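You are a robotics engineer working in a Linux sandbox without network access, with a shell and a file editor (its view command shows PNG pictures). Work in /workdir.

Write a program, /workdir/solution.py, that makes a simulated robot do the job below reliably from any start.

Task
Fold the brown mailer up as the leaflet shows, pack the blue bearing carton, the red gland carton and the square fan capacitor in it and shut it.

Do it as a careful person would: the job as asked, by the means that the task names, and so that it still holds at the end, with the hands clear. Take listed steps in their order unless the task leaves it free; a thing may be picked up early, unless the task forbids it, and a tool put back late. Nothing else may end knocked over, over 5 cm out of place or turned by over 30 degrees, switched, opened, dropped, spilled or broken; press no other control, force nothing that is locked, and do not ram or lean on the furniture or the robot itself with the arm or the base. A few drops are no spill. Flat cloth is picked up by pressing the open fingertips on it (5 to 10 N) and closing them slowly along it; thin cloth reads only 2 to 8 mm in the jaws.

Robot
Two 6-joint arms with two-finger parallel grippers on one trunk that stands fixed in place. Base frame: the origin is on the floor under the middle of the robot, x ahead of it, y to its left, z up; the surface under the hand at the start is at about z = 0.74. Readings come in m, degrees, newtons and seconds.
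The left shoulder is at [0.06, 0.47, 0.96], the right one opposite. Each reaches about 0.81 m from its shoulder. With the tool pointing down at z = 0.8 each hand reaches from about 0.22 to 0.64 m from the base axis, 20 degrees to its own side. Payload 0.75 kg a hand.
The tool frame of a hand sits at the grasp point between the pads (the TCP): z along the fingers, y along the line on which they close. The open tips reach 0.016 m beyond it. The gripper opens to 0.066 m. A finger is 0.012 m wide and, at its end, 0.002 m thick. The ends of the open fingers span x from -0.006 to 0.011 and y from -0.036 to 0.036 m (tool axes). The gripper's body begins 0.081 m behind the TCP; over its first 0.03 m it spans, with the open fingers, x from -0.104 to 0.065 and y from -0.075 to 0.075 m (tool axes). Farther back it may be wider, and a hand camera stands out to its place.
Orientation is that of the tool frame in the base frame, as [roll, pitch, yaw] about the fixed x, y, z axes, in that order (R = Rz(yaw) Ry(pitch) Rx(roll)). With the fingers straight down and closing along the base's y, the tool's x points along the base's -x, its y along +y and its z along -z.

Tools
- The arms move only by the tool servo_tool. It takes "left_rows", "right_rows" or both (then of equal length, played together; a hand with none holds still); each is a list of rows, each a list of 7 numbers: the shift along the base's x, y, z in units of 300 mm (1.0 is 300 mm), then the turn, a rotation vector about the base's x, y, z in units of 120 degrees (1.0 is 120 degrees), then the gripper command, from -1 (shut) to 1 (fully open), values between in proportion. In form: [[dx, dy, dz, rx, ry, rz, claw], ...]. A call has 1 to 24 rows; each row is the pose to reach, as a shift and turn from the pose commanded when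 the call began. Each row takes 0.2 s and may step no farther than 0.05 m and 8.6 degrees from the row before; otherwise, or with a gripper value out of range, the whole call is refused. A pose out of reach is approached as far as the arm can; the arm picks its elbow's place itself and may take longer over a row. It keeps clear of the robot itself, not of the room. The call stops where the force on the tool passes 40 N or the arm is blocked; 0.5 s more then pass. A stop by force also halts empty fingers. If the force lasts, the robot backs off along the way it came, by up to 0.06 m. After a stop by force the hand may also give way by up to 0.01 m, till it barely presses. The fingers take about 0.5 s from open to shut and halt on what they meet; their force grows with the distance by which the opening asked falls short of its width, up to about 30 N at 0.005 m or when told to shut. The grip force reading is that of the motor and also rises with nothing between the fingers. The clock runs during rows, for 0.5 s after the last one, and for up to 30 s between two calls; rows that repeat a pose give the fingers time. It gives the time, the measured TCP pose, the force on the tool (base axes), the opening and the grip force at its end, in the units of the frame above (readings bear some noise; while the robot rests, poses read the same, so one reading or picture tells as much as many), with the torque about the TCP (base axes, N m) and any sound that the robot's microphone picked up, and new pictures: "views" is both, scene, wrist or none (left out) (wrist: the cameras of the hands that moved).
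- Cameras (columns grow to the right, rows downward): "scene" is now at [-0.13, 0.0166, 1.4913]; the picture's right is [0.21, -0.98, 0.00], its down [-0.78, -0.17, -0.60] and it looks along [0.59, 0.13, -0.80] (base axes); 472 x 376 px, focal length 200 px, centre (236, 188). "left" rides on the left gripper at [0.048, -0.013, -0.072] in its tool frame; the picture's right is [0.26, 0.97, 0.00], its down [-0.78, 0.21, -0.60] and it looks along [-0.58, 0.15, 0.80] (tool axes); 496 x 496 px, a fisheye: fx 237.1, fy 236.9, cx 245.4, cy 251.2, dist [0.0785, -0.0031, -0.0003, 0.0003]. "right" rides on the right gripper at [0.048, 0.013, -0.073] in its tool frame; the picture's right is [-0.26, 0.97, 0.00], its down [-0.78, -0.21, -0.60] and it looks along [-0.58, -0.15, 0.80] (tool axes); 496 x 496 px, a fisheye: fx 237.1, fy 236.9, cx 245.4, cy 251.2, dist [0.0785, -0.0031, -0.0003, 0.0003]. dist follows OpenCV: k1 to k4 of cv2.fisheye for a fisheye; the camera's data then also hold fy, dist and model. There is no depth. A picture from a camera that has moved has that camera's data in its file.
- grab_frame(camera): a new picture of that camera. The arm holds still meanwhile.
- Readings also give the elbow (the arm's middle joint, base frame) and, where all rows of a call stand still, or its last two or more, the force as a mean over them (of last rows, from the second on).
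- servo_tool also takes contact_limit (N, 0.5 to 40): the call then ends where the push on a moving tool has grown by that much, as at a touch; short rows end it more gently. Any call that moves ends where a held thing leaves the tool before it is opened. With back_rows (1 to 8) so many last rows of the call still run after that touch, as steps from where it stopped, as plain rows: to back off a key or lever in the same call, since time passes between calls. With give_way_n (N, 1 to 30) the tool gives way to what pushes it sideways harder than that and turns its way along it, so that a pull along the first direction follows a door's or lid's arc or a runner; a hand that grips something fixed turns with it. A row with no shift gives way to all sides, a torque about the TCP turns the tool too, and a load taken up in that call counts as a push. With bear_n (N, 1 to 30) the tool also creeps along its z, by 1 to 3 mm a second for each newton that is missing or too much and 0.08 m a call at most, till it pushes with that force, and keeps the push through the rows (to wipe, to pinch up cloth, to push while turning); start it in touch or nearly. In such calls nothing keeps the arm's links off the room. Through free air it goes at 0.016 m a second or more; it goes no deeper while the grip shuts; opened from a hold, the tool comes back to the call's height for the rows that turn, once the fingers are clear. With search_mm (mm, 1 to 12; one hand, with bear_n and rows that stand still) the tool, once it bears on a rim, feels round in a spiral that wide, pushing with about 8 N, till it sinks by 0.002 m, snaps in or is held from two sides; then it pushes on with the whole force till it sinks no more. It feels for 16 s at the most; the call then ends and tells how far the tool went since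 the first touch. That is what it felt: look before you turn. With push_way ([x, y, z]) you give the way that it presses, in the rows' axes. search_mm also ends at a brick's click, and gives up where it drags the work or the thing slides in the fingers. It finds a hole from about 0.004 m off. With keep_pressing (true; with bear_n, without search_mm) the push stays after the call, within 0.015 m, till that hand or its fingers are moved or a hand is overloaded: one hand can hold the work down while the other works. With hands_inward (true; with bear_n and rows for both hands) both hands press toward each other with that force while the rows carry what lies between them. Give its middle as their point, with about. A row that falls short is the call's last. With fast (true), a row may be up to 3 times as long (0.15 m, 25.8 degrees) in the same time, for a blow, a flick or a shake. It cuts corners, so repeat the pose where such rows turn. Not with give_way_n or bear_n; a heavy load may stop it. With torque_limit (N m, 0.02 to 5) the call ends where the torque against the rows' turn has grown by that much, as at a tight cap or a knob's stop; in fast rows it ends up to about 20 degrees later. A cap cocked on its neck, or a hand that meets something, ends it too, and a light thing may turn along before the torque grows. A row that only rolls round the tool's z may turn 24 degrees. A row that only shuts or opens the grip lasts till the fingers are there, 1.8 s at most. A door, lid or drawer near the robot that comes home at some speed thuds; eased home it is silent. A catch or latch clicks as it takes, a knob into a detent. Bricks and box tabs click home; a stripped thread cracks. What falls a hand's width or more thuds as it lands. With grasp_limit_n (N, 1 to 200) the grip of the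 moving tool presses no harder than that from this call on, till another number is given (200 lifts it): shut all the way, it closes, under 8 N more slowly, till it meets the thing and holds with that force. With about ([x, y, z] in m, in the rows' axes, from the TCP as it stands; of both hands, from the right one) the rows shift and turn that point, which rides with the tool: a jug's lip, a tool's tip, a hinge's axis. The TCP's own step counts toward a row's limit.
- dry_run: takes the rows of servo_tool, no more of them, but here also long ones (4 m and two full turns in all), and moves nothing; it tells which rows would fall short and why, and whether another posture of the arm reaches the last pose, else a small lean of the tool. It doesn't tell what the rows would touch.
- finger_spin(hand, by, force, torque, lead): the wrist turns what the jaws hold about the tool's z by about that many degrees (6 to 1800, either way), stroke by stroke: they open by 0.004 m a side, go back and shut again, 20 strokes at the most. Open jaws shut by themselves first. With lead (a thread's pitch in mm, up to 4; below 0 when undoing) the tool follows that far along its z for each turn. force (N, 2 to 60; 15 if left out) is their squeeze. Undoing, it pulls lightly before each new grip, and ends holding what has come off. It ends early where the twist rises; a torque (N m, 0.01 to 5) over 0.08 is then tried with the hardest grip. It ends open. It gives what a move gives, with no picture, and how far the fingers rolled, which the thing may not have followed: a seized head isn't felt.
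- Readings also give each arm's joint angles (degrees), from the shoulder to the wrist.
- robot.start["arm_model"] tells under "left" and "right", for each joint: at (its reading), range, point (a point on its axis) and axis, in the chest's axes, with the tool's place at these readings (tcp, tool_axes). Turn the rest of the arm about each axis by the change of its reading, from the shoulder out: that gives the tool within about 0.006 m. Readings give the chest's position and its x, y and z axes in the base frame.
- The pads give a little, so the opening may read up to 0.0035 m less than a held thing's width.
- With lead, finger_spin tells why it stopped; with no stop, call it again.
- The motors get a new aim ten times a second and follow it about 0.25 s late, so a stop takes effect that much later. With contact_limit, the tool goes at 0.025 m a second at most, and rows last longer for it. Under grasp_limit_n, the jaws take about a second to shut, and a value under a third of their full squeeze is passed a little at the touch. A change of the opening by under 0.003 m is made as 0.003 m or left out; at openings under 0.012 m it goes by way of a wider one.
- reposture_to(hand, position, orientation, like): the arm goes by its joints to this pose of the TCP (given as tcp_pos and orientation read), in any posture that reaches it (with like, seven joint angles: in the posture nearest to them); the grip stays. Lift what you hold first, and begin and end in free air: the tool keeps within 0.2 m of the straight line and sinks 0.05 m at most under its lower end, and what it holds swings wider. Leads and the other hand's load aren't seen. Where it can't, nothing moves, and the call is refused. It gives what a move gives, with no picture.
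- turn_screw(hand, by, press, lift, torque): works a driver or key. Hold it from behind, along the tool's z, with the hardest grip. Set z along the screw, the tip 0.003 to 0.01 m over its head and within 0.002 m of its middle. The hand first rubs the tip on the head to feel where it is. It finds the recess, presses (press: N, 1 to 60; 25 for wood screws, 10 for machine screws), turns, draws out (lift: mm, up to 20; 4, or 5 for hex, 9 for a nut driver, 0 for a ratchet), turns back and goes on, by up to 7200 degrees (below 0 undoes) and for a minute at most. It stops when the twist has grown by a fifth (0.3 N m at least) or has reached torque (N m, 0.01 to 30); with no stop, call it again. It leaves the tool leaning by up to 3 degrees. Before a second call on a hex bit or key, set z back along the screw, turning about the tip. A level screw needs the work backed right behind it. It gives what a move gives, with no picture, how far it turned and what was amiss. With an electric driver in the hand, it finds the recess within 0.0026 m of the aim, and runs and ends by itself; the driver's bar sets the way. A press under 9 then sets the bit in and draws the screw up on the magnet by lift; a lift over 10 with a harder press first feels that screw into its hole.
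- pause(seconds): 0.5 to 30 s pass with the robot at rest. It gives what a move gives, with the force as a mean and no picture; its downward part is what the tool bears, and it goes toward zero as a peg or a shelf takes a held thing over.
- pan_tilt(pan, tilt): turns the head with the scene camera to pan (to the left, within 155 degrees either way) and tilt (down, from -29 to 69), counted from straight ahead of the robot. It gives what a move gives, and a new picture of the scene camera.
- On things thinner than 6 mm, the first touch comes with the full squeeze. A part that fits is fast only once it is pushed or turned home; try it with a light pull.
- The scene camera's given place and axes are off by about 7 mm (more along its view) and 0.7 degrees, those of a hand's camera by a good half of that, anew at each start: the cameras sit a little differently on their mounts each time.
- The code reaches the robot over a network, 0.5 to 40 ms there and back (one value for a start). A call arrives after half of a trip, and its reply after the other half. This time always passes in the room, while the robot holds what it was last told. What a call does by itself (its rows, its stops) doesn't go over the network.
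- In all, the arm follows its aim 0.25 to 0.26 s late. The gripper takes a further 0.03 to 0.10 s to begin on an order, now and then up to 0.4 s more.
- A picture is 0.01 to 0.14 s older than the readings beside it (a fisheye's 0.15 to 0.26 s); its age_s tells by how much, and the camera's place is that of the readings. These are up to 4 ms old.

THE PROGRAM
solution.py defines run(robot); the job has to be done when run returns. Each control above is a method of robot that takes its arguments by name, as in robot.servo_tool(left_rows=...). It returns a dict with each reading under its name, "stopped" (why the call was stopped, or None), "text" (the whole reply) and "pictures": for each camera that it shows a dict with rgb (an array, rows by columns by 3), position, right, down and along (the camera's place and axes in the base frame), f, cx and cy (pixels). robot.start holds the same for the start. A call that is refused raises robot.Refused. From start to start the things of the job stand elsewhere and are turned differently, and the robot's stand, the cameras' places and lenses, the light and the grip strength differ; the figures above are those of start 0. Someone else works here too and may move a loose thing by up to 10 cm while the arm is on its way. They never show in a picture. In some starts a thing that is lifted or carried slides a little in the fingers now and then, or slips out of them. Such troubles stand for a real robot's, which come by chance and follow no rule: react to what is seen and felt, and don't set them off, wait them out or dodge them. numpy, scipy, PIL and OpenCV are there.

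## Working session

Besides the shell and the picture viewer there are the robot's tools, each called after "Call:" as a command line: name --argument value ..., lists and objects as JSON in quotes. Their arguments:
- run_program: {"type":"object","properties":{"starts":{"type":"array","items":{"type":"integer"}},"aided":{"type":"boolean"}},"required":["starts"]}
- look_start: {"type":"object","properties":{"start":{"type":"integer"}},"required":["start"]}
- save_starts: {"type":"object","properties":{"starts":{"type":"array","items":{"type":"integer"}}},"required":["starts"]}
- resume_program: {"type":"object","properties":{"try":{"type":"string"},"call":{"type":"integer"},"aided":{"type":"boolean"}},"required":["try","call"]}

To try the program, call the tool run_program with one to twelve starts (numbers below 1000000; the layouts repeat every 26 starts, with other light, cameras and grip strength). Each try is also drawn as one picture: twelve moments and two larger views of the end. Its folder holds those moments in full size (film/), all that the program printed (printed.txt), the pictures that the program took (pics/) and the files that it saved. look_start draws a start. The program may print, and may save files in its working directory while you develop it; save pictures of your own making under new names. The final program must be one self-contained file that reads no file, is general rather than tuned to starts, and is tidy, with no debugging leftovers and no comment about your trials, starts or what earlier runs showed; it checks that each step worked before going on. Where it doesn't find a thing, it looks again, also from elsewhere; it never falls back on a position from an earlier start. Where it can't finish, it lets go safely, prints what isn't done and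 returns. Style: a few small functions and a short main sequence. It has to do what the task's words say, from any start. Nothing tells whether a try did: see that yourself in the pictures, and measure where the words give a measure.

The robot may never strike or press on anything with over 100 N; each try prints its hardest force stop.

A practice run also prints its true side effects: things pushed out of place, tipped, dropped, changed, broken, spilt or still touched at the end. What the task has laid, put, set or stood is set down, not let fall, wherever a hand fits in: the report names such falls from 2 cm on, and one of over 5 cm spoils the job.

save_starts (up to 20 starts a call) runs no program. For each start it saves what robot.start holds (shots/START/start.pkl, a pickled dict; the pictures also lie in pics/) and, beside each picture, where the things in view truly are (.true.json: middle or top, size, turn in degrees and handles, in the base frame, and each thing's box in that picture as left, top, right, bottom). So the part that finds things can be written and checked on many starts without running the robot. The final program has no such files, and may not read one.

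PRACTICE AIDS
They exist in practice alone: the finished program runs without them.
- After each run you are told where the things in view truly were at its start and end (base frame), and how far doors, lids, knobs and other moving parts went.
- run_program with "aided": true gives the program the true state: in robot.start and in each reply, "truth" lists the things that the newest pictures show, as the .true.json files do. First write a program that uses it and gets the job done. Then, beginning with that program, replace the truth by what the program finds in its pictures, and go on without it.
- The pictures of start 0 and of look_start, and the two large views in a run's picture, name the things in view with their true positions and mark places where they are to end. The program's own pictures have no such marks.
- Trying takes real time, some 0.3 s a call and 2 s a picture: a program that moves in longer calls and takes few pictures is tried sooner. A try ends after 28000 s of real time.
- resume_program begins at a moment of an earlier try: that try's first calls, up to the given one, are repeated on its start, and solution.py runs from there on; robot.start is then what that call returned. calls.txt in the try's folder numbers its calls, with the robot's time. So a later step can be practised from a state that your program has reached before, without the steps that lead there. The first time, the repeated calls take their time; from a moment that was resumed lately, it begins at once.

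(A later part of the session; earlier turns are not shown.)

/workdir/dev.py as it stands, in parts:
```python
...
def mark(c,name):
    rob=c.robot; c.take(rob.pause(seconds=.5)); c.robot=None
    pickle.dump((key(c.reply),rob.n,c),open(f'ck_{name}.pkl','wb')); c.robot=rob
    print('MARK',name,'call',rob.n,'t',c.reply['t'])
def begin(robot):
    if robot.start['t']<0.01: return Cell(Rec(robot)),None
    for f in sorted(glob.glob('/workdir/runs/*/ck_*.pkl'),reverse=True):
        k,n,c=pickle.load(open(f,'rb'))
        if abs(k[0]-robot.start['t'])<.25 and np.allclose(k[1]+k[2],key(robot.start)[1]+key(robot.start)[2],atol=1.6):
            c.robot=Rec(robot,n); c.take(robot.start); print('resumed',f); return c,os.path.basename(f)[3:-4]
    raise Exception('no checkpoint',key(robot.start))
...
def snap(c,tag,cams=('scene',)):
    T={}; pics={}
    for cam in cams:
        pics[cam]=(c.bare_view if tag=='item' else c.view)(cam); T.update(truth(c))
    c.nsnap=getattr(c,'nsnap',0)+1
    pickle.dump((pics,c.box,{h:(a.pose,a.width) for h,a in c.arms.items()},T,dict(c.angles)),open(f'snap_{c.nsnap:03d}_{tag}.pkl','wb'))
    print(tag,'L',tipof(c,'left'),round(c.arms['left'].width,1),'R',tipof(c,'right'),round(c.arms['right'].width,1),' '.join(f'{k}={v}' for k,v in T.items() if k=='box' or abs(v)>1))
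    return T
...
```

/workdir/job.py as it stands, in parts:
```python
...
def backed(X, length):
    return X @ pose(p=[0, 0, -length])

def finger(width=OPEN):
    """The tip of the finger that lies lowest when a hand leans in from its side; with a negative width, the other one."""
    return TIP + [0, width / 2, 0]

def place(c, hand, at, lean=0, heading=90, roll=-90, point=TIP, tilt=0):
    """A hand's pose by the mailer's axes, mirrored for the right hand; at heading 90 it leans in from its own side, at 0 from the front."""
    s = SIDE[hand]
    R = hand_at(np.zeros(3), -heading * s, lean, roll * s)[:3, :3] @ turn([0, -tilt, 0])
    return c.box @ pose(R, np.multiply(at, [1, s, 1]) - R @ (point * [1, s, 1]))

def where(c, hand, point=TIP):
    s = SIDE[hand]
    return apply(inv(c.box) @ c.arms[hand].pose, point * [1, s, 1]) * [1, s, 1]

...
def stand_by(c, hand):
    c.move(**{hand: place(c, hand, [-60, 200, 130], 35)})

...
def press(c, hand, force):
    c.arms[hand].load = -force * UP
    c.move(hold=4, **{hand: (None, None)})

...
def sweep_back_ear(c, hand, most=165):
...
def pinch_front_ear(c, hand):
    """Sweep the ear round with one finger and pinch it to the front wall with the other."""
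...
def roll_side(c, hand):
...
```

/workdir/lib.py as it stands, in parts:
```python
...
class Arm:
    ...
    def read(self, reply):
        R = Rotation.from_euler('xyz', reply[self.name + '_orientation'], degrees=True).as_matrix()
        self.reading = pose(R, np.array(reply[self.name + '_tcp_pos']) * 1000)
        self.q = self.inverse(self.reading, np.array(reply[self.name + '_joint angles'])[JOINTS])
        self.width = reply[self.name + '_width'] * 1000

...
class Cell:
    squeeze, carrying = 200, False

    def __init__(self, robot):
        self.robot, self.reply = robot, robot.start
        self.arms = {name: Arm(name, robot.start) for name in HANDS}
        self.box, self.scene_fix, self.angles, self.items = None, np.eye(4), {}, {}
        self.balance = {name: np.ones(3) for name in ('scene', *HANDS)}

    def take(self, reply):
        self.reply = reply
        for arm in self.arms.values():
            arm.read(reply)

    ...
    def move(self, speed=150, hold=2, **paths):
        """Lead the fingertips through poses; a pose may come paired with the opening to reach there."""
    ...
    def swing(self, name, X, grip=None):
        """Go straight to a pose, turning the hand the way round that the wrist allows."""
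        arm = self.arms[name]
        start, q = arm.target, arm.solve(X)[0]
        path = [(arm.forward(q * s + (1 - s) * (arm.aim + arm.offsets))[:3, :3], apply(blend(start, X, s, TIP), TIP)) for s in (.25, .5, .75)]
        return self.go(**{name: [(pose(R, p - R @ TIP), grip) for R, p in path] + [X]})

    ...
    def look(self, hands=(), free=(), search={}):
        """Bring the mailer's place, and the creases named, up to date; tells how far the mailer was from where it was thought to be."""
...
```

```bash
cd /workdir && sed -n 296,348p lib.py; cat job.py
```

```text
BODY = np.array([[30, 76, -72], [30, -76, -72], [-38, 76, -72], [-38, -76, -72], [66, 0, -70], [-113, 22, -94], [-113, -22, -94]])
FINGER = np.array([[[-2, 0, 16], [8, 0, 16], [8, 2, 16], [-2, 2, 16]], [[-27, 6, -50], [26, 6, -50], [26, 30, -50], [-27, 30, -50]]])
LEANS = (0, 12, -12, 25, -25, 38)

def finger_edges(width):
    """Points on the outline of both fingers as the hand's camera sees it, with tangents and outward ways."""
    out = []
    for s in (1, -1):
        a, b, inner, heel, outer, core = (np.array([x, s * (y + width / 2), z]) for x, y, z in (
            (8, 0, 16), (-1.8, 0, 16), (-23.5, 6, -44.5), (8, 2.1, 16), (16.2, 19.6, -24.5), (2, 4, 0)))
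        for p, q, steps in ((a, b, np.linspace(.25, .75, 5)), (b, inner, np.linspace(.08, .9, 14)), (heel, outer, np.linspace(.08, .8, 14))):
            out += [[p + t * (q - p), unit(q - p), (p + t * (q - p) - core) * .1] for t in steps]
    return np.array(out).transpose(1, 0, 2)

class Arm:
    load = borne = np.zeros(3)
    contact = TIP

    def __init__(self, name, start):
        self.name, self.side = name, SIDE[name]
        model, chest = start['arm_model'][name], np.array(start['chest position'])
        self.zero, self.limits = np.array(model['at'])[JOINTS], np.array(model['range'])[JOINTS]
        self.points, self.axes = (np.array(model['point'])[JOINTS] + chest) * 1000, unit(np.array(model['axis'])[JOINTS])
        self.tool = pose(Rotation.from_matrix(np.array(model['tool_axes']).T).as_matrix(), (model['tcp'] + chest) * 1000)
        self.offsets, self.bias, self.grip = np.zeros(6), np.array([0, -1., 0, 0, 0, 0]), OPEN
        self.read(start)
        self.mount = inv(self.reading) @ stated_camera(start['pictures'][name])
        self.mount[:3, 3] = 48.3, -12.8 * self.side, -73
        self.command, self.aim, self.trail = self.reading, self.q, np.zeros(6)

    def forward(self, q, jacobian=False):
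        T, points, axes = np.eye(4), [], []
        for point, axis, angle in zip(self.points, self.axes, q - self.zero):
            points.append(apply(T, point))
            axes.append(T[:3, :3] @ axis)
            T = T @ about(point, axis * angle)
        T = T @ self.tool
        if jacobian:
            return T, np.vstack([np.transpose(axes), np.radians(np.cross(axes, T[:3, 3] - points).T)])
        return T

    def inverse(self, X, q, spare=0):
        weights = np.array([3, 3, 3, 1, 1, 1])
        for _ in range(25):
            T, J = self.forward(q, True)
            e, J = np.r_[turn_of(X[:3, :3] @ T[:3, :3].T), X[:3, 3] - T[:3, 3]] * weights, J * weights[:, None]
            if abs(e).max() < .01:
                break
            step = np.linalg.solve(J.T @ J + .01 * np.eye(6), J.T @ e)
            q = q + step * min(1, 15 / abs(step).max())
            q[:5] = np.clip(q[:5], *self.limits[:5].T)
        return np.r_[q[:5], np.clip(q[5], *self.limits[5] + [spare, -spare])]

from dev import *
OTHER = {'left': 'right', 'right': 'left'}
UP = np.array([0, 0, 1.])
WALLS = {'front': -1, 'back': 1}
BENCH = 390.0

class Stuck(Exception):
    pass

# ---------------------------------------------------------------- poses by the mailer

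def each(path):
    return {hand: path(hand) for hand in HANDS}

def raised(X, height):
    return pose(p=height * UP) @ X

def backed(X, length):
    return X @ pose(p=[0, 0, -length])

def finger(width=OPEN):
    """The tip of the finger that lies lowest when a hand leans in from its side; with a negative width, the other one."""
    return TIP + [0, width / 2, 0]

def place(c, hand, at, lean=0, heading=90, roll=-90, point=TIP, tilt=0):
    """A hand's pose by the mailer's axes, mirrored for the right hand; at heading 90 it leans in from its own side, at 0 from the front."""
    s = SIDE[hand]
    R = hand_at(np.zeros(3), -heading * s, lean, roll * s)[:3, :3] @ turn([0, -tilt, 0])
    return c.box @ pose(R, np.multiply(at, [1, s, 1]) - R @ (point * [1, s, 1]))

def where(c, hand, point=TIP):
    s = SIDE[hand]
    return apply(inv(c.box) @ c.arms[hand].pose, point * [1, s, 1]) * [1, s, 1]

def on_panel(c, hand, name, u, w, off=0, **angles):
    """Where a point of the blank's underside gets to, by the hand's mirrored axes, with the creases at these angles."""
    s, full = SIDE[hand], lambda key: key if key in PANELS else f'{hand} {key}'.replace('_', ' ')
    frames = panel_frames({**c.angles, **{full(key): angle for key, angle in angles.items()}})
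    return apply(frames[full(name)], [u, s * w, -off]) * [1, s, 1]

def side_arc(u, hinge, radius, angle):
    a = np.radians(angle)
    return np.array([u, hinge + radius * np.cos(a), CARD / 2 + radius * np.sin(a)])

def stand_by(c, hand):
    c.move(**{hand: place(c, hand, [-60, 200, 130], 35)})

def lookout(hand):
    return hand_at([330, 460 * SIDE[hand], TABLE + 220], -20 * SIDE[hand])

def withdraw(c):
    c.move(250, **each(lambda hand: (lookout(hand), OPEN)))

def press(c, hand, force):
    c.arms[hand].load = -force * UP
    c.move(hold=4, **{hand: (None, None)})

# ---------------------------------------------------------------- finding the blank and making room

def find_blank(c):
    """Find the flat blank and calibrate both arms and the scene camera on it."""
    for hand in HANDS:
        c.jump(hand, lookout(hand))
    for pan in (0, 0, 20, -20):
        c.take(c.robot.pan_tilt(pan=pan, tilt=54))
        scene = c.view('scene')
        c.box, score = search_mailer(scene, {}, np.array([380, 0]), 280, np.arange(-60, 61, 3))
        say('blank', score, c.box[:2, 3], yaw_of(c.box))
        if score > .25:
            c.rebalance('scene', scene[0], inv(scene[1]) @ c.box)
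            surveyed = c.survey()
            withdraw(c)
            if surveyed:
                return c.align_scene()
    raise Stuck('the flat mailer was not found')

def slide(c, x):
    """Drag the mailer with two fingertips to the middle of the table, square to the robot."""
    goal = planar(x, 0, 0)
    for _ in range(4):
        if apart(c.box, goal) < 14:
            return
        u, shift = np.interp(c.box[0, 3], [260, 380], [40, -10]), np.clip(c.box[1, 3] / 2, -90, 90)
        both = lambda box, z: each(lambda hand: box @ inv(c.box) @ place(c, hand, [u, 130 - shift * SIDE[hand], z], 25))
        c.move(**{hand: (X, 0) for hand, X in both(c.box, 70).items()})
        c.go(**both(c.box, 10))
        if c.look(HANDS) < 12:
            c.move(30, 0, **both(c.box, 2))
            for arm in c.arms.values():
                arm.load = -5 * UP
            c.move(**both(c.box, 2))
            c.move(60, **each(lambda hand: [both(blend(c.box, goal, s), 2)[hand] for s in (.25, .5, .75, 1)]))
            for arm in c.arms.values():
                arm.load = np.zeros(3)
            c.box = goal
        c.move(**each(lambda hand: [raised(c.arms[hand].target, z) for z in (0, 10, 80)]))
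        c.look(HANDS)
    if apart(c.box, goal) > 40:
        raise Stuck('the mailer would not slide into place')

# ---------------------------------------------------------------- handling the items

def spot_item(c, name):
    """Find an item roughly: from the scene camera, else from the hands' cameras."""
    sightings = []
    for camera in ('scene', *HANDS):
        size, y = (640, 0) if camera == 'scene' else (300, 400 * SIDE[camera])
        sightings.append(search_item(c.bare_view(camera), name, np.array([460, y]), (280, size), 4))
        say('spot', name, camera, sightings[-1][1] * 100, sightings[-1][0][:2, 3], item_truth(c, name))
        if sightings[-1][1] > .38:
            break
    return max(sightings, key=lambda sighting: sighting[1])[0]

def grasps(c, hand, name, leans):
    """Ways to hold an item by two of its sides, each as the hand's pose in the item's frame; the best first."""
    arm, item, found = c.arms[hand], c.items[name], []
    others = [other[:3, 3] for key, other in c.items.items() if key != name]
    for yaw in range(90, 450, 90 if ITEMS[name][1] == ITEMS[name][2] else 180):
        for lean in leans:
            hold = hand_at([0, 0, 4.5], yaw, lean)
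            (q, easy), (_, easy_above) = arm.solve(item @ hold), arm.solve(item @ backed(hold, 60))
            body = apply(item @ hold, BODY)
            crowded = sum(norm(apply(item @ hold, finger(w)) - other) < 48 for other in others for w in (OPEN, -OPEN))
            crowded += ((body[:, 0] > c.depth - 15) & (abs(body[:, 1]) < 330)).any()
            if easy and easy_above and not ((body[:, 0] < 185) & (body[:, 2] < TABLE + 105)).any():
                found.append((abs(lean) + abs(q[5]) / 10 + 50 * crowded, hold))
    return [hold for _, hold in sorted(found, key=lambda pair: pair[0])]

def close_in(c, name):
    """Bring the nearer hand over an item and measure its place from there; tells which hand."""
    for attempt in range(6):
        hand = HANDS[int(c.items[name][1, 3] < 0)]
        holds = grasps(c, hand, name, LEANS)
        if holds:
            c.swing(hand, c.items[name] @ backed(holds[0], 70), OPEN)
            seen, score = search_item(c.bare_view(hand), name, c.items[name][:2, 3], 50, 1)
            say('close', name, score * 100, seen[:2, 3], yaw_of(seen), item_truth(c, name))
            snap(c, 'item', [hand])
            if score > .5:
                shift, c.items[name] = norm((seen - c.items[name])[:3, 3]), seen
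                if shift < 25:
                    return hand
                continue
        c.swing(hand, lookout(hand))
        c.items[name] = spot_item(c, name)
    raise Stuck(f'the {name} was not found within reach')

def pick(c, hand, name, hold):
    """Take an item up a little; tells the hand's pose in the item's frame, or None if it isn't held."""
    arm, width = c.arms[hand], ITEMS[name][1]
    c.swing(hand, c.items[name] @ backed(hold, 50), OPEN)
    seen, score = search_item(c.bare_view(hand), name, c.items[name][:2, 3], 16, 1)
    say('pick', name, score * 100, seen[:2, 3], yaw_of(seen), item_truth(c, name))
    if score < .5:
        return None
    period = 90 if width == ITEMS[name][2] else 180
    item = c.items[name] = planar(*seen[:2, 3], yaw_of(c.items[name]) + (yaw_of(seen @ inv(c.items[name])) + period / 2) % period - period / 2)
    c.go(80, **{hand: item @ backed(hold, 24)})
    c.move(50, **{hand: item @ hold})
    say('down', apply(inv(item) @ arm.pose, TIP))
    if arm.pose[2, 3] < arm.target[2, 3] + 5:
        c.squeeze = 18
        c.move(hold=5, **{hand: (None, 0)})
        say('grip', arm.width)
        if abs(arm.width - width + 1) < 4:
            c.carrying = True
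            held = inv(item) @ arm.pose
            c.move(80, **{hand: raised(item @ hold, 26)})
            if abs(arm.width - width + 1) < 4:
                return held
    release(c, hand, OPEN)

def release(c, hand, width):
    c.squeeze, c.carrying = 200, False
    c.move(hold=3, **{hand: (None, width)})
    c.move(**{hand: backed(c.arms[hand].target, 70)})

def in_the_way(c, p, x):
    """Whether a point of the table lies where the hands will work, or where the blank will pass on its way there."""
    swept = np.vstack([apply(blend(c.box, planar(x, 0, 0), s), FLAT_RIM[::3, :3]) for s in np.linspace(.15, 1, 7)])
    return abs(p[1]) < (415 if abs(p[0] - BENCH) < 105 else 335) or norm(swept[:, :2] - p[:2], axis=1).min() < 48

def parking(c, hand, name, hold, scene, x):
    """The free spot nearest to the hand's side of the work, where it can set the item down."""
    rgb, P = top_view(*scene, (430, 450 * SIDE[hand]), (220, 200), 5, TABLE)
    bare = (colours(rgb)['green'] > .1) | (norm(P - c.items[name][:3, 3], axis=2) < 50)
    room = cv2.distanceTransform(bare.astype(np.uint8), cv2.DIST_L2, 5)[8:-8:2, 8:-8:2] * 5
    spots = P[8:-8:2, 8:-8:2].reshape(-1, 3)
    for k in np.argsort(norm(spots[:, :2] - [400, 440 * SIDE[hand]], axis=1) + 20 * np.maximum(65 - room.ravel(), 0)):
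        spot = planar(*spots[k, :2], yaw_of(c.items[name]))
        if not in_the_way(c, spots[k], x) and c.arms[hand].solve(spot @ hold)[1]:
            return spot

def park(c, name, x):
    """Carry an item, low over the table, to a free spot beside the work."""
    for _ in range(6):
        scene = c.view('scene')
        hand = close_in(c, name)
        for hold in grasps(c, hand, name, LEANS):
            spot = parking(c, hand, name, hold, scene, x)
            if spot is not None:
                break
        else:
            break
        held = pick(c, hand, name, hold)
        if held is not None:
            c.move(120, **{hand: raised(spot @ held, 26)})
            if abs(c.arms[hand].width - ITEMS[name][1] + 1) < 4:
                c.move(50, **{hand: raised(spot @ held, .5)})
            c.items[name] = c.arms[hand].pose @ inv(held)
            c.items[name] = planar(*c.items[name][:2, 3], yaw_of(c.items[name]))
            release(c, hand, OPEN)
            close_in(c, name)
        c.swing(hand, lookout(hand))
        if held is not None and not in_the_way(c, c.items[name][:3, 3] + [0, 12 * SIDE[hand], 0], x):
            return
    raise Stuck(f'the {name} could not be moved out of the way')

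def make_room(c):
    """Clear the items from the work and lay the blank there, short of the leaflet."""
    c.depth = free_depth(c.view('scene'))
    x = np.clip(c.depth - 305, 290, BENCH)
    c.items = {name: spot_item(c, name) for name in ITEMS}
    for name in sorted(ITEMS, key=lambda name: -abs(c.items[name][1, 3])):
        if in_the_way(c, c.items[name][:3, 3] - [0, 10 * np.sign(c.items[name][1, 3]), 0], x):
            park(c, name, x)
    mark(c, 'parked')
    c.look()
    slide(c, x)
    c.survey()

# ---------------------------------------------------------------- folding

def pry_up(c, hand, name, u, edge, angle, tilt=0):
    """Press one finger on the card, shut the other on a flap's edge, and tip the hand over."""
    arm, gap = c.arms[hand], 3
    corner = np.array([5. * (tilt > 0), 0, 0])
    at = lambda z, a=0, width=OPEN: place(c, hand, [u, edge + gap - OPEN, z], 1.8 - a, point=finger(-width) + corner, tilt=tilt)
    c.move(**{hand: (at(70), OPEN)})
    for force in (14, 16, 18, 18):
        c.go(**{hand: (at(12), OPEN)})
        c.look([hand])
        c.go(40, .7, **{hand: at(6)})
        c.move(20, 0, **{hand: at(2.5)})
        arm.contact = finger(-OPEN * arm.side) + corner
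        press(c, hand, force)
        c.squeeze, arm.grip = 4, 0
        c.move(hold=6, **{hand: at(2.5, 0, OPEN - gap)})
        say('shut', arm.width, where(c, hand, finger(-arm.width) + corner), where(c, hand, finger(arm.width) + corner))
        for a in (3, 12, angle):
            if arm.width > 55:
                c.move(**{hand: at(2.5, a, arm.width)})
        say('tipped', arm.width, where(c, hand, finger(-arm.width) + corner), where(c, hand, finger(arm.width) + corner), c.reply[hand + '_contact_force'])
        lifted = arm.width > 50
        c.squeeze, arm.grip, arm.load = 200, OPEN if lifted else arm.width, np.zeros(3)
        c.move(hold=5, **{hand: (None, None)})
        c.move(**{hand: [raised(arm.target, 20), (at(70), OPEN)]})
        arm.contact = TIP
        if lifted:
            c.angles[name] = .55 * angle - 5
            return stand_by(c, hand)
    raise Stuck(f'the {name} would not lift')

def ear_grip(c, hand, wall, angle, depth=10, radius=42):
    """The pose that holds an ear near its crease, from the side, when its wall stands at `angle`."""
    s, ear = SIDE[hand], f'{hand} {wall} ear'
    along = hand_at(np.zeros(3), -90 * s, 45 + angle / 45 + 12 * (wall == 'back') * np.sin(np.radians(angle)))[:3, 2]
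    bend = np.degrees(np.arctan(panel_frames({wall: angle})[wall][:3, 2] @ along / (s * along[1])))
    c.angles.update({wall: angle, ear: bend})
    E = panel_frames(c.angles)[ear]
    return c.box @ tool(apply(E, [WALLS[wall] * (56.5 + radius), s * (95 + depth), CARD / 2]), along, -s * E[:3, 2])

def pinch_ears(c, wall):
    at = lambda hand, r, a, width, z=0: (place(c, hand, side_arc((98.5 - 6 * (r > 30)) * WALLS[wall], 95, r, a) + z * UP, 45 + 10 * (a < 20), point=finger(width)), width)
    c.move(**each(lambda hand: at(hand, 75, 0, OPEN, 60)))
    c.go(**each(lambda hand: at(hand, 66, 0, OPEN, 8)))
    c.look(HANDS, [f'{hand} {wall} ear' for hand in HANDS])
    c.go(40, **each(lambda hand: at(hand, 58, 0, OPEN, 3)))
    c.move(60, **each(lambda hand: [at(hand, 41, 6, OPEN), at(hand, 41, 35, 40), at(hand, 24, 33, 16)]))
    snap(c, 'fork', HANDS)
    c.move(40, **each(lambda hand: (ear_grip(c, hand, wall, 0), 12)))
    c.move(hold=4, **each(lambda hand: (None, 0)))
    snap(c, 'pinch', HANDS)

def roll_wall(c, wall, most=160):
    flip = lambda: [c.jump(hand, place(c, hand, [60, 220, 130], 50), True) for hand in HANDS if wall == 'back']
    flip()
    pinch_ears(c, wall)
    arc = lambda a, b: each(lambda hand: [ear_grip(c, hand, wall, t) for t in np.linspace(a, b, int(abs(b - a) / 9) + 2)[1:]])
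    c.move(**arc(0, most))
    snap(c, 'press', ('scene', 'left'))
    c.move(**arc(most, 90))
    c.move(hold=3, **each(lambda hand: (None, 24)))
    c.move(**each(lambda hand: backed(c.arms[hand].target, 70)))
    c.look(HANDS, [wall, *(f'{hand} {wall} ear' for hand in HANDS)])
    snap(c, 'free', ('scene', 'left'))
    c.move(**each(lambda hand: place(c, hand, [60 * WALLS[wall], 240, 130], 50)))
    flip()

def fold_wall(c, wall):
    for hand in HANDS:
        pry_up(c, hand, f'{hand} {wall} ear', 80 * WALLS[wall], 147.3, 33, tilt=30 * (wall == 'back'))
    mark(c, wall + 'pried')
    roll_wall(c, wall)

def hold_down(c, hand, u, w, lean=20, force=12, **how):
    c.move(**{hand: (place(c, hand, [u, w, 90], lean, **how), 0)})
    c.go(**{hand: place(c, hand, [u, w, 8], lean, **how)})
    c.move(30, 0, **{hand: place(c, hand, [u, w, 2.5], lean, **how)})
    press(c, hand, force)

def wall_grip(c, hand, angle):
    """The pose that holds the back wall by its end, under the lid's wing."""
    s, lean = SIDE[hand], np.radians(65)
    return c.box @ panel_frames({'back': angle})['back'] @ tool([102, s * 85, CARD / 2], [-np.cos(lean), -s * np.sin(lean), 0], [0, 0, -s])

def hold_back_wall(c, hand, angle):
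    c.swing(hand, raised(backed(wall_grip(c, hand, c.angles['back']), 85), 10), 32)
    c.go(80, **{hand: wall_grip(c, hand, c.angles['back'])})
    c.move(hold=4, **{hand: (None, 0)})
    c.arms[hand].load = -7 * UP
    c.move(**{hand: wall_grip(c, hand, angle)})
    c.angles['back'] = angle

def sweep_back_ear(c, hand, most=165):
    poke = lambda bend, out=40, up=0: place(c, hand, on_panel(c, hand, 'back ear', 90, 95 + out, 4, back_ear=bend) + up * UP, 54, tilt=np.interp(bend, [0, 100, 160], [2, 8, 18]))
    c.move(**{hand: (poke(-25, 75, 15), 0)})
    c.go(**{hand: poke(-28)})
    c.move(100, **{hand: [poke(bend) for bend in np.linspace(-10, most, 12)]})
    snap(c, 'swept', ('scene', hand))
    c.move(**{hand: [poke(bend) for bend in (135, 110, 85, 60, 45)] + [poke(30, 70, 50)]})
    c.angles[hand + ' back ear'] = 86

def pinch_front_ear(c, hand):
    """Sweep the ear round with one finger and pinch it to the front wall with the other."""
    at = lambda u, width, w, z=28: (place(c, hand, [u, w, z], 35, roll=180, point=finger(width)), width)
    c.swing(hand, *at(-88, 0, 150, 90))
    c.go(**{hand: at(-88, 0, 139)})
    c.move(80, **{hand: [at(-66, 0, 139), at(-66, 22, 137), at(-66, 42, 125), at(-66, 48, 103)]})
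    snap(c, 'round', ('scene', hand))
    c.move(80, **{hand: [at(-66, 42, 78), at(-64, 24, 62)]})
    c.squeeze = 12
    c.move(hold=4, **{hand: (at(-59, 6, 60)[0], 0)})
    snap(c, 'pinch', ('scene', hand))
    c.squeeze = 200
    c.move(80, **{hand: [at(-59, 22, 62), at(-59, 34, 80), at(-59, 38, 102), at(-72, 50, 116), at(-72, 50, 150, 90)]})
    c.angles[hand + ' front ear'] = 86

def side_grip(c, hand, outer, fold, reach=36, lean=None, width=None):
    """The upper fingertip on the inner wall and the lower one on the outer wall, or as near to it as `lean` and `width` allow."""
    top = min(.47 * fold, 64)
    upper = on_panel(c, hand, 'inner', -12, 168.2 + reach, outer=outer, top=top, inner=fold - top)
    lower = on_panel(c, hand, 'outer', -12, 127.7, outer=outer)
    if lean is None:
        lean, width = np.degrees(np.arctan2(upper[2] - lower[2], lower[1] - upper[1])), norm(upper - lower)
    return place(c, hand, upper, lean, point=finger(-width), tilt=np.interp(lean, [10, 45], [20, 6])), width

def side_path(c, hand):
    return [side_grip(c, hand, *a) for a in (
        (0, 4, 50, 45, 0), (8, 20, 44, 45, 0), (30, 30, 42, 47, 0), (45, 36, 40, 49, 20), (60, 44, 37, 50, 54), (80, 60, 36, 50, 60),
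        (90, 90), (90, 112), (90, 135), (90, 155), (90, 170), (90, 180))]

def roll_side(c, hand):
    c.move(**{hand: (place(c, hand, [-12, 245, 60], 45), 0)})
    c.go(**{hand: place(c, hand, [-12, 240, 7], 45)})
    for k, p in enumerate(side_path(c, hand)):
        c.move(60, **{hand: p})
        if k > 5: snap(c, str(k), ('scene', hand))
    c.move(hold=4, **{hand: (None, 0)})
    snap(c, 'shut', ('scene', hand))
    c.move(**{hand: side_grip(c, hand, 90, 180, 39, -6, 9)[0]})
    snap(c, 'drawn', ('scene', hand))
```

```bash
cd /workdir && for f in solution.py dev.py fake.py explore.py t9.py show.py; do echo "#### $f"; cat $f; done; ls; ls runs | tail -12
```

```text
#### solution.py
import sys; sys.path.insert(0,'/workdir')
from job import *
def run(robot):
    c,at=begin(robot)
    h,o='left','right'
    arm=c.arms[h]
    pivot=where(c,h,finger(arm.width)); say(pivot)
    for lean in (2,8,13,17,12,7,2,-3,-7):
        c.move(hold=3,**{h:(place(c,h,pivot,lean,point=finger(arm.width),tilt=20),0)})
        snap(c,str(lean),('scene',h))
    mark(c,'rocked')
    c.move(hold=2,**{h:(None,30)})
    c.move(**{h:[backed(c.arms[h].target,60),place(c,h,[-30,200,130],35)]})
    snap(c,'free',('scene',h))
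#### dev.py
import pickle, glob, os, numpy as np
from lib import *
np.set_printoptions(suppress=True,precision=1,linewidth=200)
class Rec:
    """wraps the robot: counts calls, keeps a log"""
    def __init__(s,robot,n=0): s._r=robot; s.n=n; s.start=robot.start; s.Refused=robot.Refused; s.log=[]; s.truth=None
    def __getattr__(s,k):
        f=getattr(s._r,k)
        def g(**a):
            r=f(**a); s.n+=1
            if r.get('truth'): s.truth=r['truth']
            return r
        return g
def key(r): return (round(r['t'],1),tuple(r['left_joint angles']),tuple(r['right_joint angles']))
def mark(c,name):
    rob=c.robot; c.take(rob.pause(seconds=.5)); c.robot=None
    pickle.dump((key(c.reply),rob.n,c),open(f'ck_{name}.pkl','wb')); c.robot=rob
    print('MARK',name,'call',rob.n,'t',c.reply['t'])
def begin(robot):
    if robot.start['t']<0.01: return Cell(Rec(robot)),None
    for f in sorted(glob.glob('/workdir/runs/*/ck_*.pkl'),reverse=True):
        k,n,c=pickle.load(open(f,'rb'))
        if abs(k[0]-robot.start['t'])<.25 and np.allclose(k[1]+k[2],key(robot.start)[1]+key(robot.start)[2],atol=1.6):
            c.robot=Rec(robot,n); c.take(robot.start); print('resumed',f); return c,os.path.basename(f)[3:-4]
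    raise Exception('no checkpoint',key(robot.start))
SH={'brown mailer ':'','left ':'L','right ':'R',' wall':'',' ear':'E','lid wing':'wing',' flap':'','wall ':''}
def truth(c):
    out={}
    for t in c.robot.truth or []:
        n=t['name']
        if 'now' in t:
            for a,b in SH.items(): n=n.replace(a,b)
            out[n]=t['now']
        elif n=='brown mailer': out['box']=(t['centre'],t['yaw']+90,t['tilt'])
    return out
def tipof(c,h): return apply(inv(c.box)@c.arms[h].pose,TIP)
def snap(c,tag,cams=('scene',)):
    T={}; pics={}
    for cam in cams:
        pics[cam]=(c.bare_view if tag=='item' else c.view)(cam); T.update(truth(c))
    c.nsnap=getattr(c,'nsnap',0)+1
    pickle.dump((pics,c.box,{h:(a.pose,a.width) for h,a in c.arms.items()},T,dict(c.angles)),open(f'snap_{c.nsnap:03d}_{tag}.pkl','wb'))
    print(tag,'L',tipof(c,'left'),round(c.arms['left'].width,1),'R',tipof(c,'right'),round(c.arms['right'].width,1),' '.join(f'{k}={v}' for k,v in T.items() if k=='box' or abs(v)>1))
    return T
_take=Cell.take
def take(self,reply):
    _take(self,reply)
    odd=[l[:150] for l in reply['text'].split('\n') if 'out of reach' in l or l.startswith('stopped') or 'sound' in l or 'hear' in l]
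    if odd: print('   !!',reply['t'],odd)
Cell.take=take
_look=Cell.look
def short(n):
    for a,b in SH.items(): n=n.replace(a,b)
    return n
def look(c,*a,**k):
    d=_look(c,*a,**k); T=truth(c); b=T.pop('box',None)
    e=np.r_[c.box[:2,3]-np.array(b[0][:2])*1000,yaw_of(c.box)-b[1]] if b else ''
    say('look',*[h[0] for h in (a[0] if a else ())],'n',getattr(c,'count',0),'moved',d,np.r_[c.box[:2,3],yaw_of(c.box)],'err',e,' '.join(f'{short(n)}={v:.0f}/{T.get(short(n),"?")}' for n,v in c.angles.items() if abs(v-T.get(short(n),v))>3))
    return d
Cell.look=look
def item_truth(c,name):
    for t in c.robot.truth or []:
        if t['name']==name: return np.r_[np.array(t['centre'])*1000,t['yaw'],t['tilt']]
#### fake.py
"""offline kinematic check of solution.run from a checkpoint"""
import sys,pickle,glob,numpy as np,lib,dev
from lib import *
def boxpts(x,y,z,n=4): return np.stack(np.meshgrid(np.linspace(*x,n),np.linspace(*y,2*n),np.linspace(*z,n)),-1).reshape(-1,3)
def parts(w,side):
    F=[]
    for s in (1,-1):
        sec=np.array([[16,-2,8,0,2],[-20,-15,16,3.6,19],[-40,-22,24,5.6,25],[-55,-27,30,6,27],[-72,-27,30,6,28]],float)
        for z in np.arange(16,-73,-4):
            x0,x1,y0,y1=[np.interp(-z,-sec[:,0],sec[:,k]) for k in (1,2,3,4)]
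            F+=[[x,s*(y+w/2),z] for x in np.linspace(x0,x1,4) for y in (y0,y1)]
    return {'finger':np.array(F),'rail':boxpts((-38,30),(-76,76),(-103,-72),6),'fish':boxpts((30,66),(-13*side-18,-13*side+18),(-92,-70)),
            'd405':np.vstack([boxpts((-113,-60),(-22,22),(-135,-94)),boxpts((-60,-38),(-22,22),(-115,-95))]),'wrist':boxpts((-37,37),(-30,30),(-230,-103),5)}
def panel_gap(P,name):
    q=OUTLINES[name]; near=np.flatnonzero(abs(P[:,2]-1.5)<25)
    if not len(near): return 99
    d=np.array([-cv2.pointPolygonTest(q,(float(P[i,0]),float(P[i,1])),True) for i in near])
    return np.hypot(np.maximum(d,0),np.maximum(abs(P[near,2]-1.5)-1.5,0)).min()
def gaps(box,angles,X,w,side,skip=0):
    out={}; F=panel_frames(angles)
    for k,P in parts(w,side).items():
        P=P[P[:,2]<16-skip]
        for n in PANELS:
            g=panel_gap(apply(inv(box@F[n])@X,P),n)
            if g<8: out[k+'/'+n]=round(g)
    return out
class FakeRobot:
    n=0; truth=[dict(name='brown mailer',centre=0,yaw=0,tilt=0)]
    def pause(s,**k): return None
def install(c,verbose=False):
    from scipy.spatial import cKDTree
    st={'t':0}
    def commands(self,arm,steps,hold):
        out=[]
        for X,grip in steps:
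            q=arm.inverse(X,arm.aim+arm.offsets,8)-arm.offsets
            out.append((X,grip,q,abs(q-arm.aim).max())); arm.aim,arm.grip=q,grip
        return out
    def play(self,cmds):
        import traceback
        fr=[f for f in traceback.extract_stack() if f.filename.endswith(('job.py','solution.py'))][-1]
        warn={}
        def note(k,v,lo=True):
            warn[k]=round(float((min if lo else max)(warn.get(k,v),v)))
        for i in range(len(next(iter(cmds.values())))):
            st['t']+=.2; pts={}
            for h,a in self.arms.items():
                if h in cmds:
                    X,g,q,dq=cmds[h][i]; a.q=q; a.width=(g if self.squeeze>10 or g>0 else 62); e=norm((a.pose-X)[:3,3])+norm(turn_of(a.pose@inv(X)))
                    if e>1: note(h[0]+' IK',e,0)
                    if abs(q[4])<12: note(h[0]+' q6',abs(q[4]))
                    if dq>14: note(h[0]+' dq',dq,0)
                    m=np.minimum(q-a.limits[:,0],a.limits[:,1]-q)
                    if m.min()<4: note(h[0]+f' lim{m.argmin()}',m.min())
                pts[h]={k:apply(a.pose,P) for k,P in parts(a.width,a.side).items()}
                if h in cmds:
                    for k,P in pts[h].items():
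                        if k!='finger' and P[:,2].min()<TABLE+9: note(h[0]+' table '+k,P[:,2].min()-TABLE)
                        d=np.hypot(np.maximum(P[:,0]-170,0),np.maximum(P[:,2]-830,0)).min()
                        if d<15: note(h[0]+' plate '+k,d)
                    if verbose:
                        for k,g in gaps(self.box,self.angles,a.pose,a.width,a.side,25).items(): note(h[0]+' '+k,g)
            d=cKDTree(np.vstack(list(pts['left'].values()))).query(np.vstack(list(pts['right'].values())))[0].min()
            if d<25: note('hands',d)
        if warn: print(f'  {fr.name}:{fr.lineno}',warn)
        return True
    def jump(self,name,X,flip=False):
        a=self.arms[name]; q=a.inverse(X,a.q+a.offsets)
        if flip: q=np.r_[q[:3], q[3] % 360 - 180, -q[4], q[5] % 360 - 180]
        a.aim=a.q=a.inverse(X,q)-a.offsets; print('jump',name,a.q)
    def look(self,cams=(),free=(),search={}):
        for k,v in search.items(): self.angles[k]=v[-2] if v[-1]>60 else v[len(v)//2]
        return 0
    Cell.commands,Cell.play,Cell.jump,Cell.look=commands,play,jump,look
    Cell.go=lambda self,speed=150,within=1.5,**p:self.move(speed,**p)
    Cell.take=lambda self,r:None
    Cell.push=lambda self,speed=0,most=0,within=0,**k:(self.move(**k),{})[1]
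    dev.snap=lambda *a,**k:{}
    dev.mark=lambda c,n:print('MARK',n,round(st['t']))
    dev.say=lib.say=lambda *a:None
    c.robot=FakeRobot()
    for a in c.arms.values(): a.q=a.aim
if __name__=='__main__':
    f=sorted(glob.glob(f'runs/*/ck_{sys.argv[1]}.pkl'))[-1]; c=pickle.load(open(f,'rb'))[2]
    install(c,'-v' in sys.argv)
    if '-b' in sys.argv: c.box=planar(*eval(sys.argv[sys.argv.index('-b')+1]))
    dev.begin=lambda r:(c,sys.argv[1])
    import solution; solution.run(c.robot)
#### explore.py
"""clearance search for hand orientations"""
import pickle,glob,numpy as np,cv2
from job import *
from fake import parts
from scipy.spatial import cKDTree
from scipy.ndimage import distance_transform_edt
DT={}
for n,q in OUTLINES.items():
    m=np.ones((800,800),np.uint8); cv2.fillPoly(m,[np.round((q+400)[:,::-1]*16).astype(np.int32)],0,shift=4); DT[n]=distance_transform_edt(m)
def dense(w,side):
    P=parts(w,side); out={}
    from fake import boxpts
    P['rail']=boxpts((-38,30),(-76,76),(-103,-72),12); P['d405']=np.vstack([boxpts((-113,-60),(-22,22),(-135,-94),7),boxpts((-60,-38),(-22,22),(-115,-95))]); P['fish']=boxpts((30,66),(-13*side-18,-13*side+18),(-92,-70),6)
    return P
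_c={}
def clear(angles,X,w,side,skip=6,ignore=(),others=None):
    """X in the box frame; min gap and what"""
    k=(round(w),side)
    if k not in _c:
        P=dense(w,side); _c[k]=(np.vstack(list(P.values())),np.concatenate([[n]*len(p) for n,p in P.items()]))
    P,lab=_c[k]; m=P[:,2]<=16-skip; P=apply(X,P[m]); lab=lab[m]; F=panel_frames(angles); best=(99,'')
    nf=lab!='finger'
    d=P[nf,2]; i=d.argmin()
    if d[i]<best[0]: best=(d[i],lab[nf][i]+'/table')
    for n in PANELS:
        sel=nf if n in ignore or (angles.get(n,0)==0 and abs(F[n][2,2]-1)<1e-6) else slice(None)
        Q=apply(inv(F[n]),P[sel]); ij=np.clip(np.round(Q[:,:2]+400).astype(int),0,799)
        d=np.hypot(DT[n][ij[:,0],ij[:,1]],np.maximum(abs(Q[:,2]-1.5)-1.5,0)); i=d.argmin()
        if d[i]<best[0]: best=(d[i],lab[sel][i]+'/'+n)
    if others is not None:
        d=others.query(P)[0]; i=d.argmin()
        if d[i]<best[0]: best=(d[i],lab[i]+'/hand')
    return round(float(best[0])),str(best[1])
def load(name='slid'):
    c=pickle.load(open(sorted(glob.glob(f'runs/*/ck_{name}.pkl'))[-1],'rb'))[2]; c.box=planar(390,0,0); return c
def joints(c,hand,X,seed=None):
    a=c.arms[hand]
    if seed is None:
        q=a.inverse(place(c,hand,[0,100,100],20),np.array([30.*-a.side*-1*0+a.q[0],30,100,40*np.sign(a.q[3]),50,0]))
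        A=a.forward(q)
        for s in (.25,.5,.75): q=a.inverse(blend(A,X,s),q)
        seed=q
    q=a.inverse(X,seed); return q,norm((a.forward(q)-X)[:3,3])+norm(turn_of(a.forward(q)@inv(X)))
def cloud(c,hand,X,w): return cKDTree(apply(inv(c.box)@X,np.vstack(list(dense(w,SIDE[hand]).values()))))
#### t9.py
from explore import *
import itertools
c=load('walls'); c.box=planar(390,0,0)
c.angles.update({'back':82,'front':82,'left inner':16,'right inner':16,'left back ear':0,'left front ear':0,'right back ear':-5})
for b in (-25,0,45,90,130,160):
    res=[]
    for lean,tilt,roll,hh in itertools.product((45,50,55,60),(0,8,16,24),(-70,-90,-110),(26,34)):
        at=on_panel(c,'left','back ear',56.5+hh,95+40,6,back_ear=b)
        X=place(c,'left',at,lean,roll=roll,tilt=tilt)
        g=clear({**c.angles,'left back ear':b},inv(c.box)@X,0,1,skip=12,ignore=['left back ear'])
        res.append((g,lean,tilt,roll,hh,X))
    res.sort(key=lambda r:-r[0][0])
    print(b)
    for r in res[:4]+[r for r in res if r[1:5] in ((55,8,-90,34),(55,16,-90,34))]: print('   ',r[:5],joints(c,'left',r[5])[0])
print('holder')
for th in (74,88):
  for lean,r,w in itertools.product((54,58),(34,40),(80,86)):
    F=panel_frames({'back':th})['back']; s=-1
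    G=tool([56.5+r,s*w,1.5],[-np.cos(np.radians(lean)),-s*np.sin(np.radians(lean)),0],[0,0,-s])
    X=c.box@F@G
    print(th,lean,r,w,clear({**c.angles,'back':th},F@G,3,-1,ignore=['back','right back ear']),apply(F@G,[-113,0,-100]),joints(c,'right',X))
#### show.py
import sys,glob,pickle,numpy as np,cv2
from PIL import Image
from lib import *
def wire(im,pic,cam,box,ang,k):
    F=panel_frames(ang)
    for n,q in OUTLINES.items():
        for a,b in zip(q,np.roll(q,-1,0)):
            Q=np.c_[np.linspace(a,b,8),np.full(8,1.5)]
            cv2.polylines(im,[(((project(pic,apply(inv(cam)@box@F[n],Q))+.5)*k-.5)*16).astype(np.int32)],False,(255,0,255),1,cv2.LINE_AA,4)
def show(run,sel=None,cols=4,size=400,cams=None,out='v/a.png'):
    ims=[]
    for f in sorted(glob.glob(f'runs/{run}*/snap_*.pkl')):
        n=int(f.split('snap_')[1][:3])
        if sel and n not in sel: continue
        pics,box,arms,T,ang=pickle.load(open(f,'rb'))
        for cam,(pic,C) in pics.items():
            if cams and cam not in cams: continue
            im=np.clip(pic['rgb'],0,255).astype(np.uint8)
            if cam=='scene':
                x,y=project(pic,apply(inv(C)@box,[30,0,40])).astype(int); r=int(pic['f']*.3)
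                im=cv2.copyMakeBorder(im,200,200,200,200,0)[y-r+200:y+r+200,x-r+200:x+r+200]
            else: im=im[::-1,::-1]
            im=cv2.resize(np.ascontiguousarray(im),(size,size),interpolation=cv2.INTER_CUBIC if im.shape[0]<size else cv2.INTER_AREA)
            cv2.putText(im,f.split('snap_')[1][:-4]+' '+cam[0],(2,12),0,.45,(255,255,0)); ims.append(im)
    ims+=[np.zeros_like(ims[0])]*(-len(ims)%cols)
    Image.fromarray(np.vstack([np.hstack(ims[i:i+cols]) for i in range(0,len(ims),cols)])).save(out)
if __name__=='__main__':
    a=sys.argv+[None]*5
    show(a[1],eval(a[2]) if a[2] else None,int(a[3] or 4),int(a[4] or 400),a[5])
__pycache__
c1.npy
c1.pkl
cal1.py
carve.py
dev.py
err1.py
err2.py
err3.py
err4.py
err5.py
explore.py
fake.py
fing.py
job.py
job_old.py
job_old2.py
kin.py
lay.py
lib.py
log.pkl
model.py
mont.py
pics
rect.py
runs
shots
show.py
solution.py
start0
t1.py
t2.py
t3.py
t4.py
t5.py
t6.py
t7.py
t8.py
t9.py
tmpl.py
v
022_start12
023_start12
024_start12
025_start12
026_start12
027_start25
028_start25
029_start25
030_start25
031_start25
032_start25
033_start25
```

```bash
cd /workdir && cat runs/033_start25/printed.txt | cut -c1-330; ls runs/033_start25; python3 show.py 033 "[]" 4 400 "" ; ls start0 start0/pics
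```

```text
resumed /workdir/runs/032_start25/ck_pinched.pkl
[-12.1 103.5  35.1]
2 L [-12.7  96.9  35.1] 11.9 R [ 54.1 -82.5  47.5] 2.0 box=([0.376, -0.011, 0.742], 1.0, 0) Ltop=71.8 Linner=101.9 Louter=89.4 LfrontE=89.4 RbackE=-7.3 LbackE=89.5 back=87.8 Lwing=1.2
8 L [-14.2  98.7  35. ] 9.9 R [ 52.9 -81.2  47.7] 2.0 box=([0.374, -0.009, 0.742], 1.0, 0) Linner=108.7 Ltop=71.4 Louter=89.9 LfrontE=89.5 RbackE=-7.5 LbackE=89.5 back=87.6 Lwing=1.2
13 L [-14.6  98.8  34.7] 12.2 R [ 52.5 -80.4  48.2] 2.3 box=([0.374, -0.009, 0.742], 1.0, 0) Linner=108.7 Ltop=70.2 Louter=89.8 LfrontE=89.5 RbackE=-7.5 LbackE=89.5 back=87.6 Lwing=1.2
17 L [-14.6  99.   35.2] 14.5 R [ 52.2 -79.8  48.5] 2.3 box=([0.374, -0.008, 0.742], 1.0, 0) Linner=109.6 Ltop=69.3 Louter=89.8 LfrontE=89.5 RbackE=-7.5 LbackE=89.5 back=87.6 Lwing=1.2
12 L [-13.8  98.9  35.5] 11.2 R [ 53.3 -80.5  48.3] 2.0 box=([0.374, -0.009, 0.742], 1.0, 0) Ltop=69.4 Linner=109.4 Louter=89.8 LfrontE=89.5 RbackE=-8.1 LbackE=89.5 back=87.6 Lwing=1.2
7 L [-13.5  99.3  35.5] 9.9 R [ 53.3 -80.6  48.3] 2.0 box=([0.375, -0.009, 0.742], 1.0, 0) Ltop=69.4 Linner=109.4 Louter=89.9 LfrontE=89.5 RbackE=-8.1 LbackE=89.5 back=87.6 Lwing=1.2
2 L [-13.2  99.4  35. ] 8.9 R [ 53.4 -81.   48.1] 2.0 box=([0.375, -0.009, 0.742], 1.0, 0) Linner=109.6 Ltop=69.3 Louter=89.9 LfrontE=89.5 RbackE=-8.1 LbackE=89.5 back=87.6 Lwing=1.2
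-3 L [-13.2  99.5  34.6] 8.9 R [ 53.4 -81.2  48.3] 2.0 box=([0.375, -0.009, 0.742], 1.0, 0) Linner=104.7 Ltop=75.6 Louter=90.3 LfrontE=89.9 RbackE=-8.1 LbackE=89.8 back=87.4 Lwing=1.2
   !! 515.1 ['heard: click, click']
-7 L [-13.1  99.7  34.6] 9.6 R [ 53.4 -81.4  48. ] 2.0 box=([0.375, -0.01, 0.742], 1.0, 0) Linner=100.7 Ltop=79.7 Louter=90.4 LfrontE=90.0 RbackE=-8.1 LbackE=90.0 back=87.5 Lwing=1.2
MARK rocked call 430 t 516.2
free L [-31.2 202.2 131.9] 29.7 R [ 54.1 -83.1  47.5] 2.0 box=([0.375, -0.012, 0.742], 2.0, 0) RbackE=-7.7 back=87.9 RfrontE=-4.3 Rinner=14.4 Lwing=1.1 Ltop=79.7 front=87.8 Louter=89.6
calls.txt
ck_rocked.pkl
film
film.png
pics
printed.txt
snap_024_2.pkl
snap_025_8.pkl
snap_026_13.pkl
snap_027_17.pkl
snap_028_12.pkl
snap_029_7.pkl
snap_030_2.pkl
snap_031_-3.pkl
snap_032_-7.pkl
snap_033_free.pkl
solution.py
start0:
pics

start0/pics:
000_left.json
000_left.png
000_right.json
000_right.png
000_scene.json
000_scene.png
```

```bash
cd /workdir && python3 show.py 033 "[32,33]" 2 560 "" 
```

```text
(no output)
```

View /workdir/v/a.png

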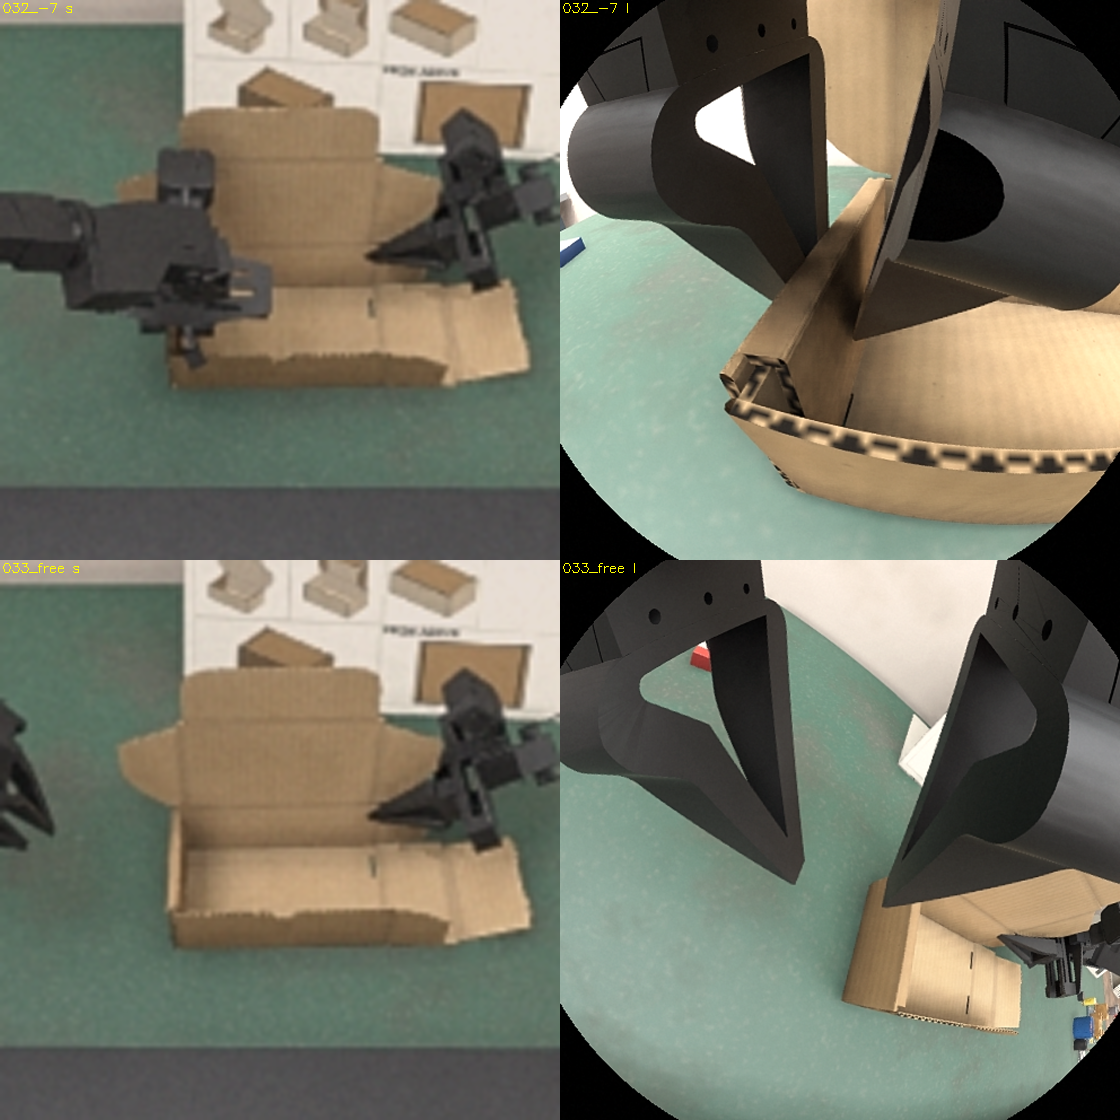

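```bash
cd /workdir
python3 - <<'E'
s=open('lib.py').read()
s=s.replace("    squeeze, carrying = 200, False\n","    squeeze, carrying, clicks = 200, False, 0\n")
s=s.replace("""        self.reply = reply
        for arm""","""        self.reply = reply
        self.clicks += ''.join(re.findall('heard:.*', reply['text'])).count('click')
        for arm""")
open('lib.py','w').write(s)
s=open('job.py').read()
s+='''
def lock_side(c, hand):
    """Rock the pinched side wall till both its tabs click into their slots."""
    arm = c.arms[hand]
    pivot = where(c, hand, finger(arm.width))
    rock = lambda lean: c.move(hold=3, **{hand: (place(c, hand, pivot, lean, point=finger(arm.width), tilt=20), 0)})
    for lean in (2, 8, 0, -7, 4, 11, -2, -10, 14, -13):
        if c.clicks < 2:
            rock(lean)
            snap(c, f'rock{lean}', ('scene',))
    rock(1)

def let_go(c, hand, width=30):
    c.arms[hand].load = np.zeros(3)
    c.move(hold=3, **{hand: (None, width)})
    c.move(**{hand: backed(c.arms[hand].target, 70)})
'''
open('job.py','w').write(s)
E
cat > solution.py <<'E'
import sys; sys.path.insert(0,'/workdir')
from job import *
def run(robot):
    c,at=begin(robot)
    h,o='right','left'
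    arm=c.arms[o]
    c.angles.update({'left outer':90,'left top':82,'left inner':98,'left front ear':90,'left back ear':90,'front':88,'back':88})
    pivot=where(c,o,finger(arm.width))
    c.move(hold=3,**{o:(place(c,o,pivot,1,point=finger(arm.width),tilt=20),0)})
    press(c,o,7)
    let_go(c,h)
    c.swing(h,place(c,h,[-60,200,130],35))
    c.look([h],['front','back','right front ear','right back ear','right inner'])
    snap(c,'held',('scene',h))
    sweep_back_ear(c,h)
    pinch_front_ear(c,h)
    stand_by(c,h)
    c.look([h],['front','back','right front ear','right back ear'])
    snap(c,'ears',('scene',h))
    mark(c,'ears2')
    c.clicks=0
    roll_side(c,h)
    lock_side(c,h)
    snap(c,'locked',('scene',h))
    mark(c,'sides')
E
grep -n "swing\|stand_by" runs/031_start25/solution.py runs/032_start25/solution.py; python3 fake.py rocked
```

```text
runs/031_start25/solution.py:10:        stand_by(c,h)
runs/031_start25/solution.py:15:        stand_by(c,h)
runs/032_start25/solution.py:10:        stand_by(c,h)
runs/032_start25/solution.py:15:        stand_by(c,h)
MARK ears2 23
  roll_side:367 {'r dq': 14}
  roll_side:367 {'r dq': 22}
  <lambda>:378 {'hands': 24}
  <lambda>:378 {'hands': 18}
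MARK sides 38
```

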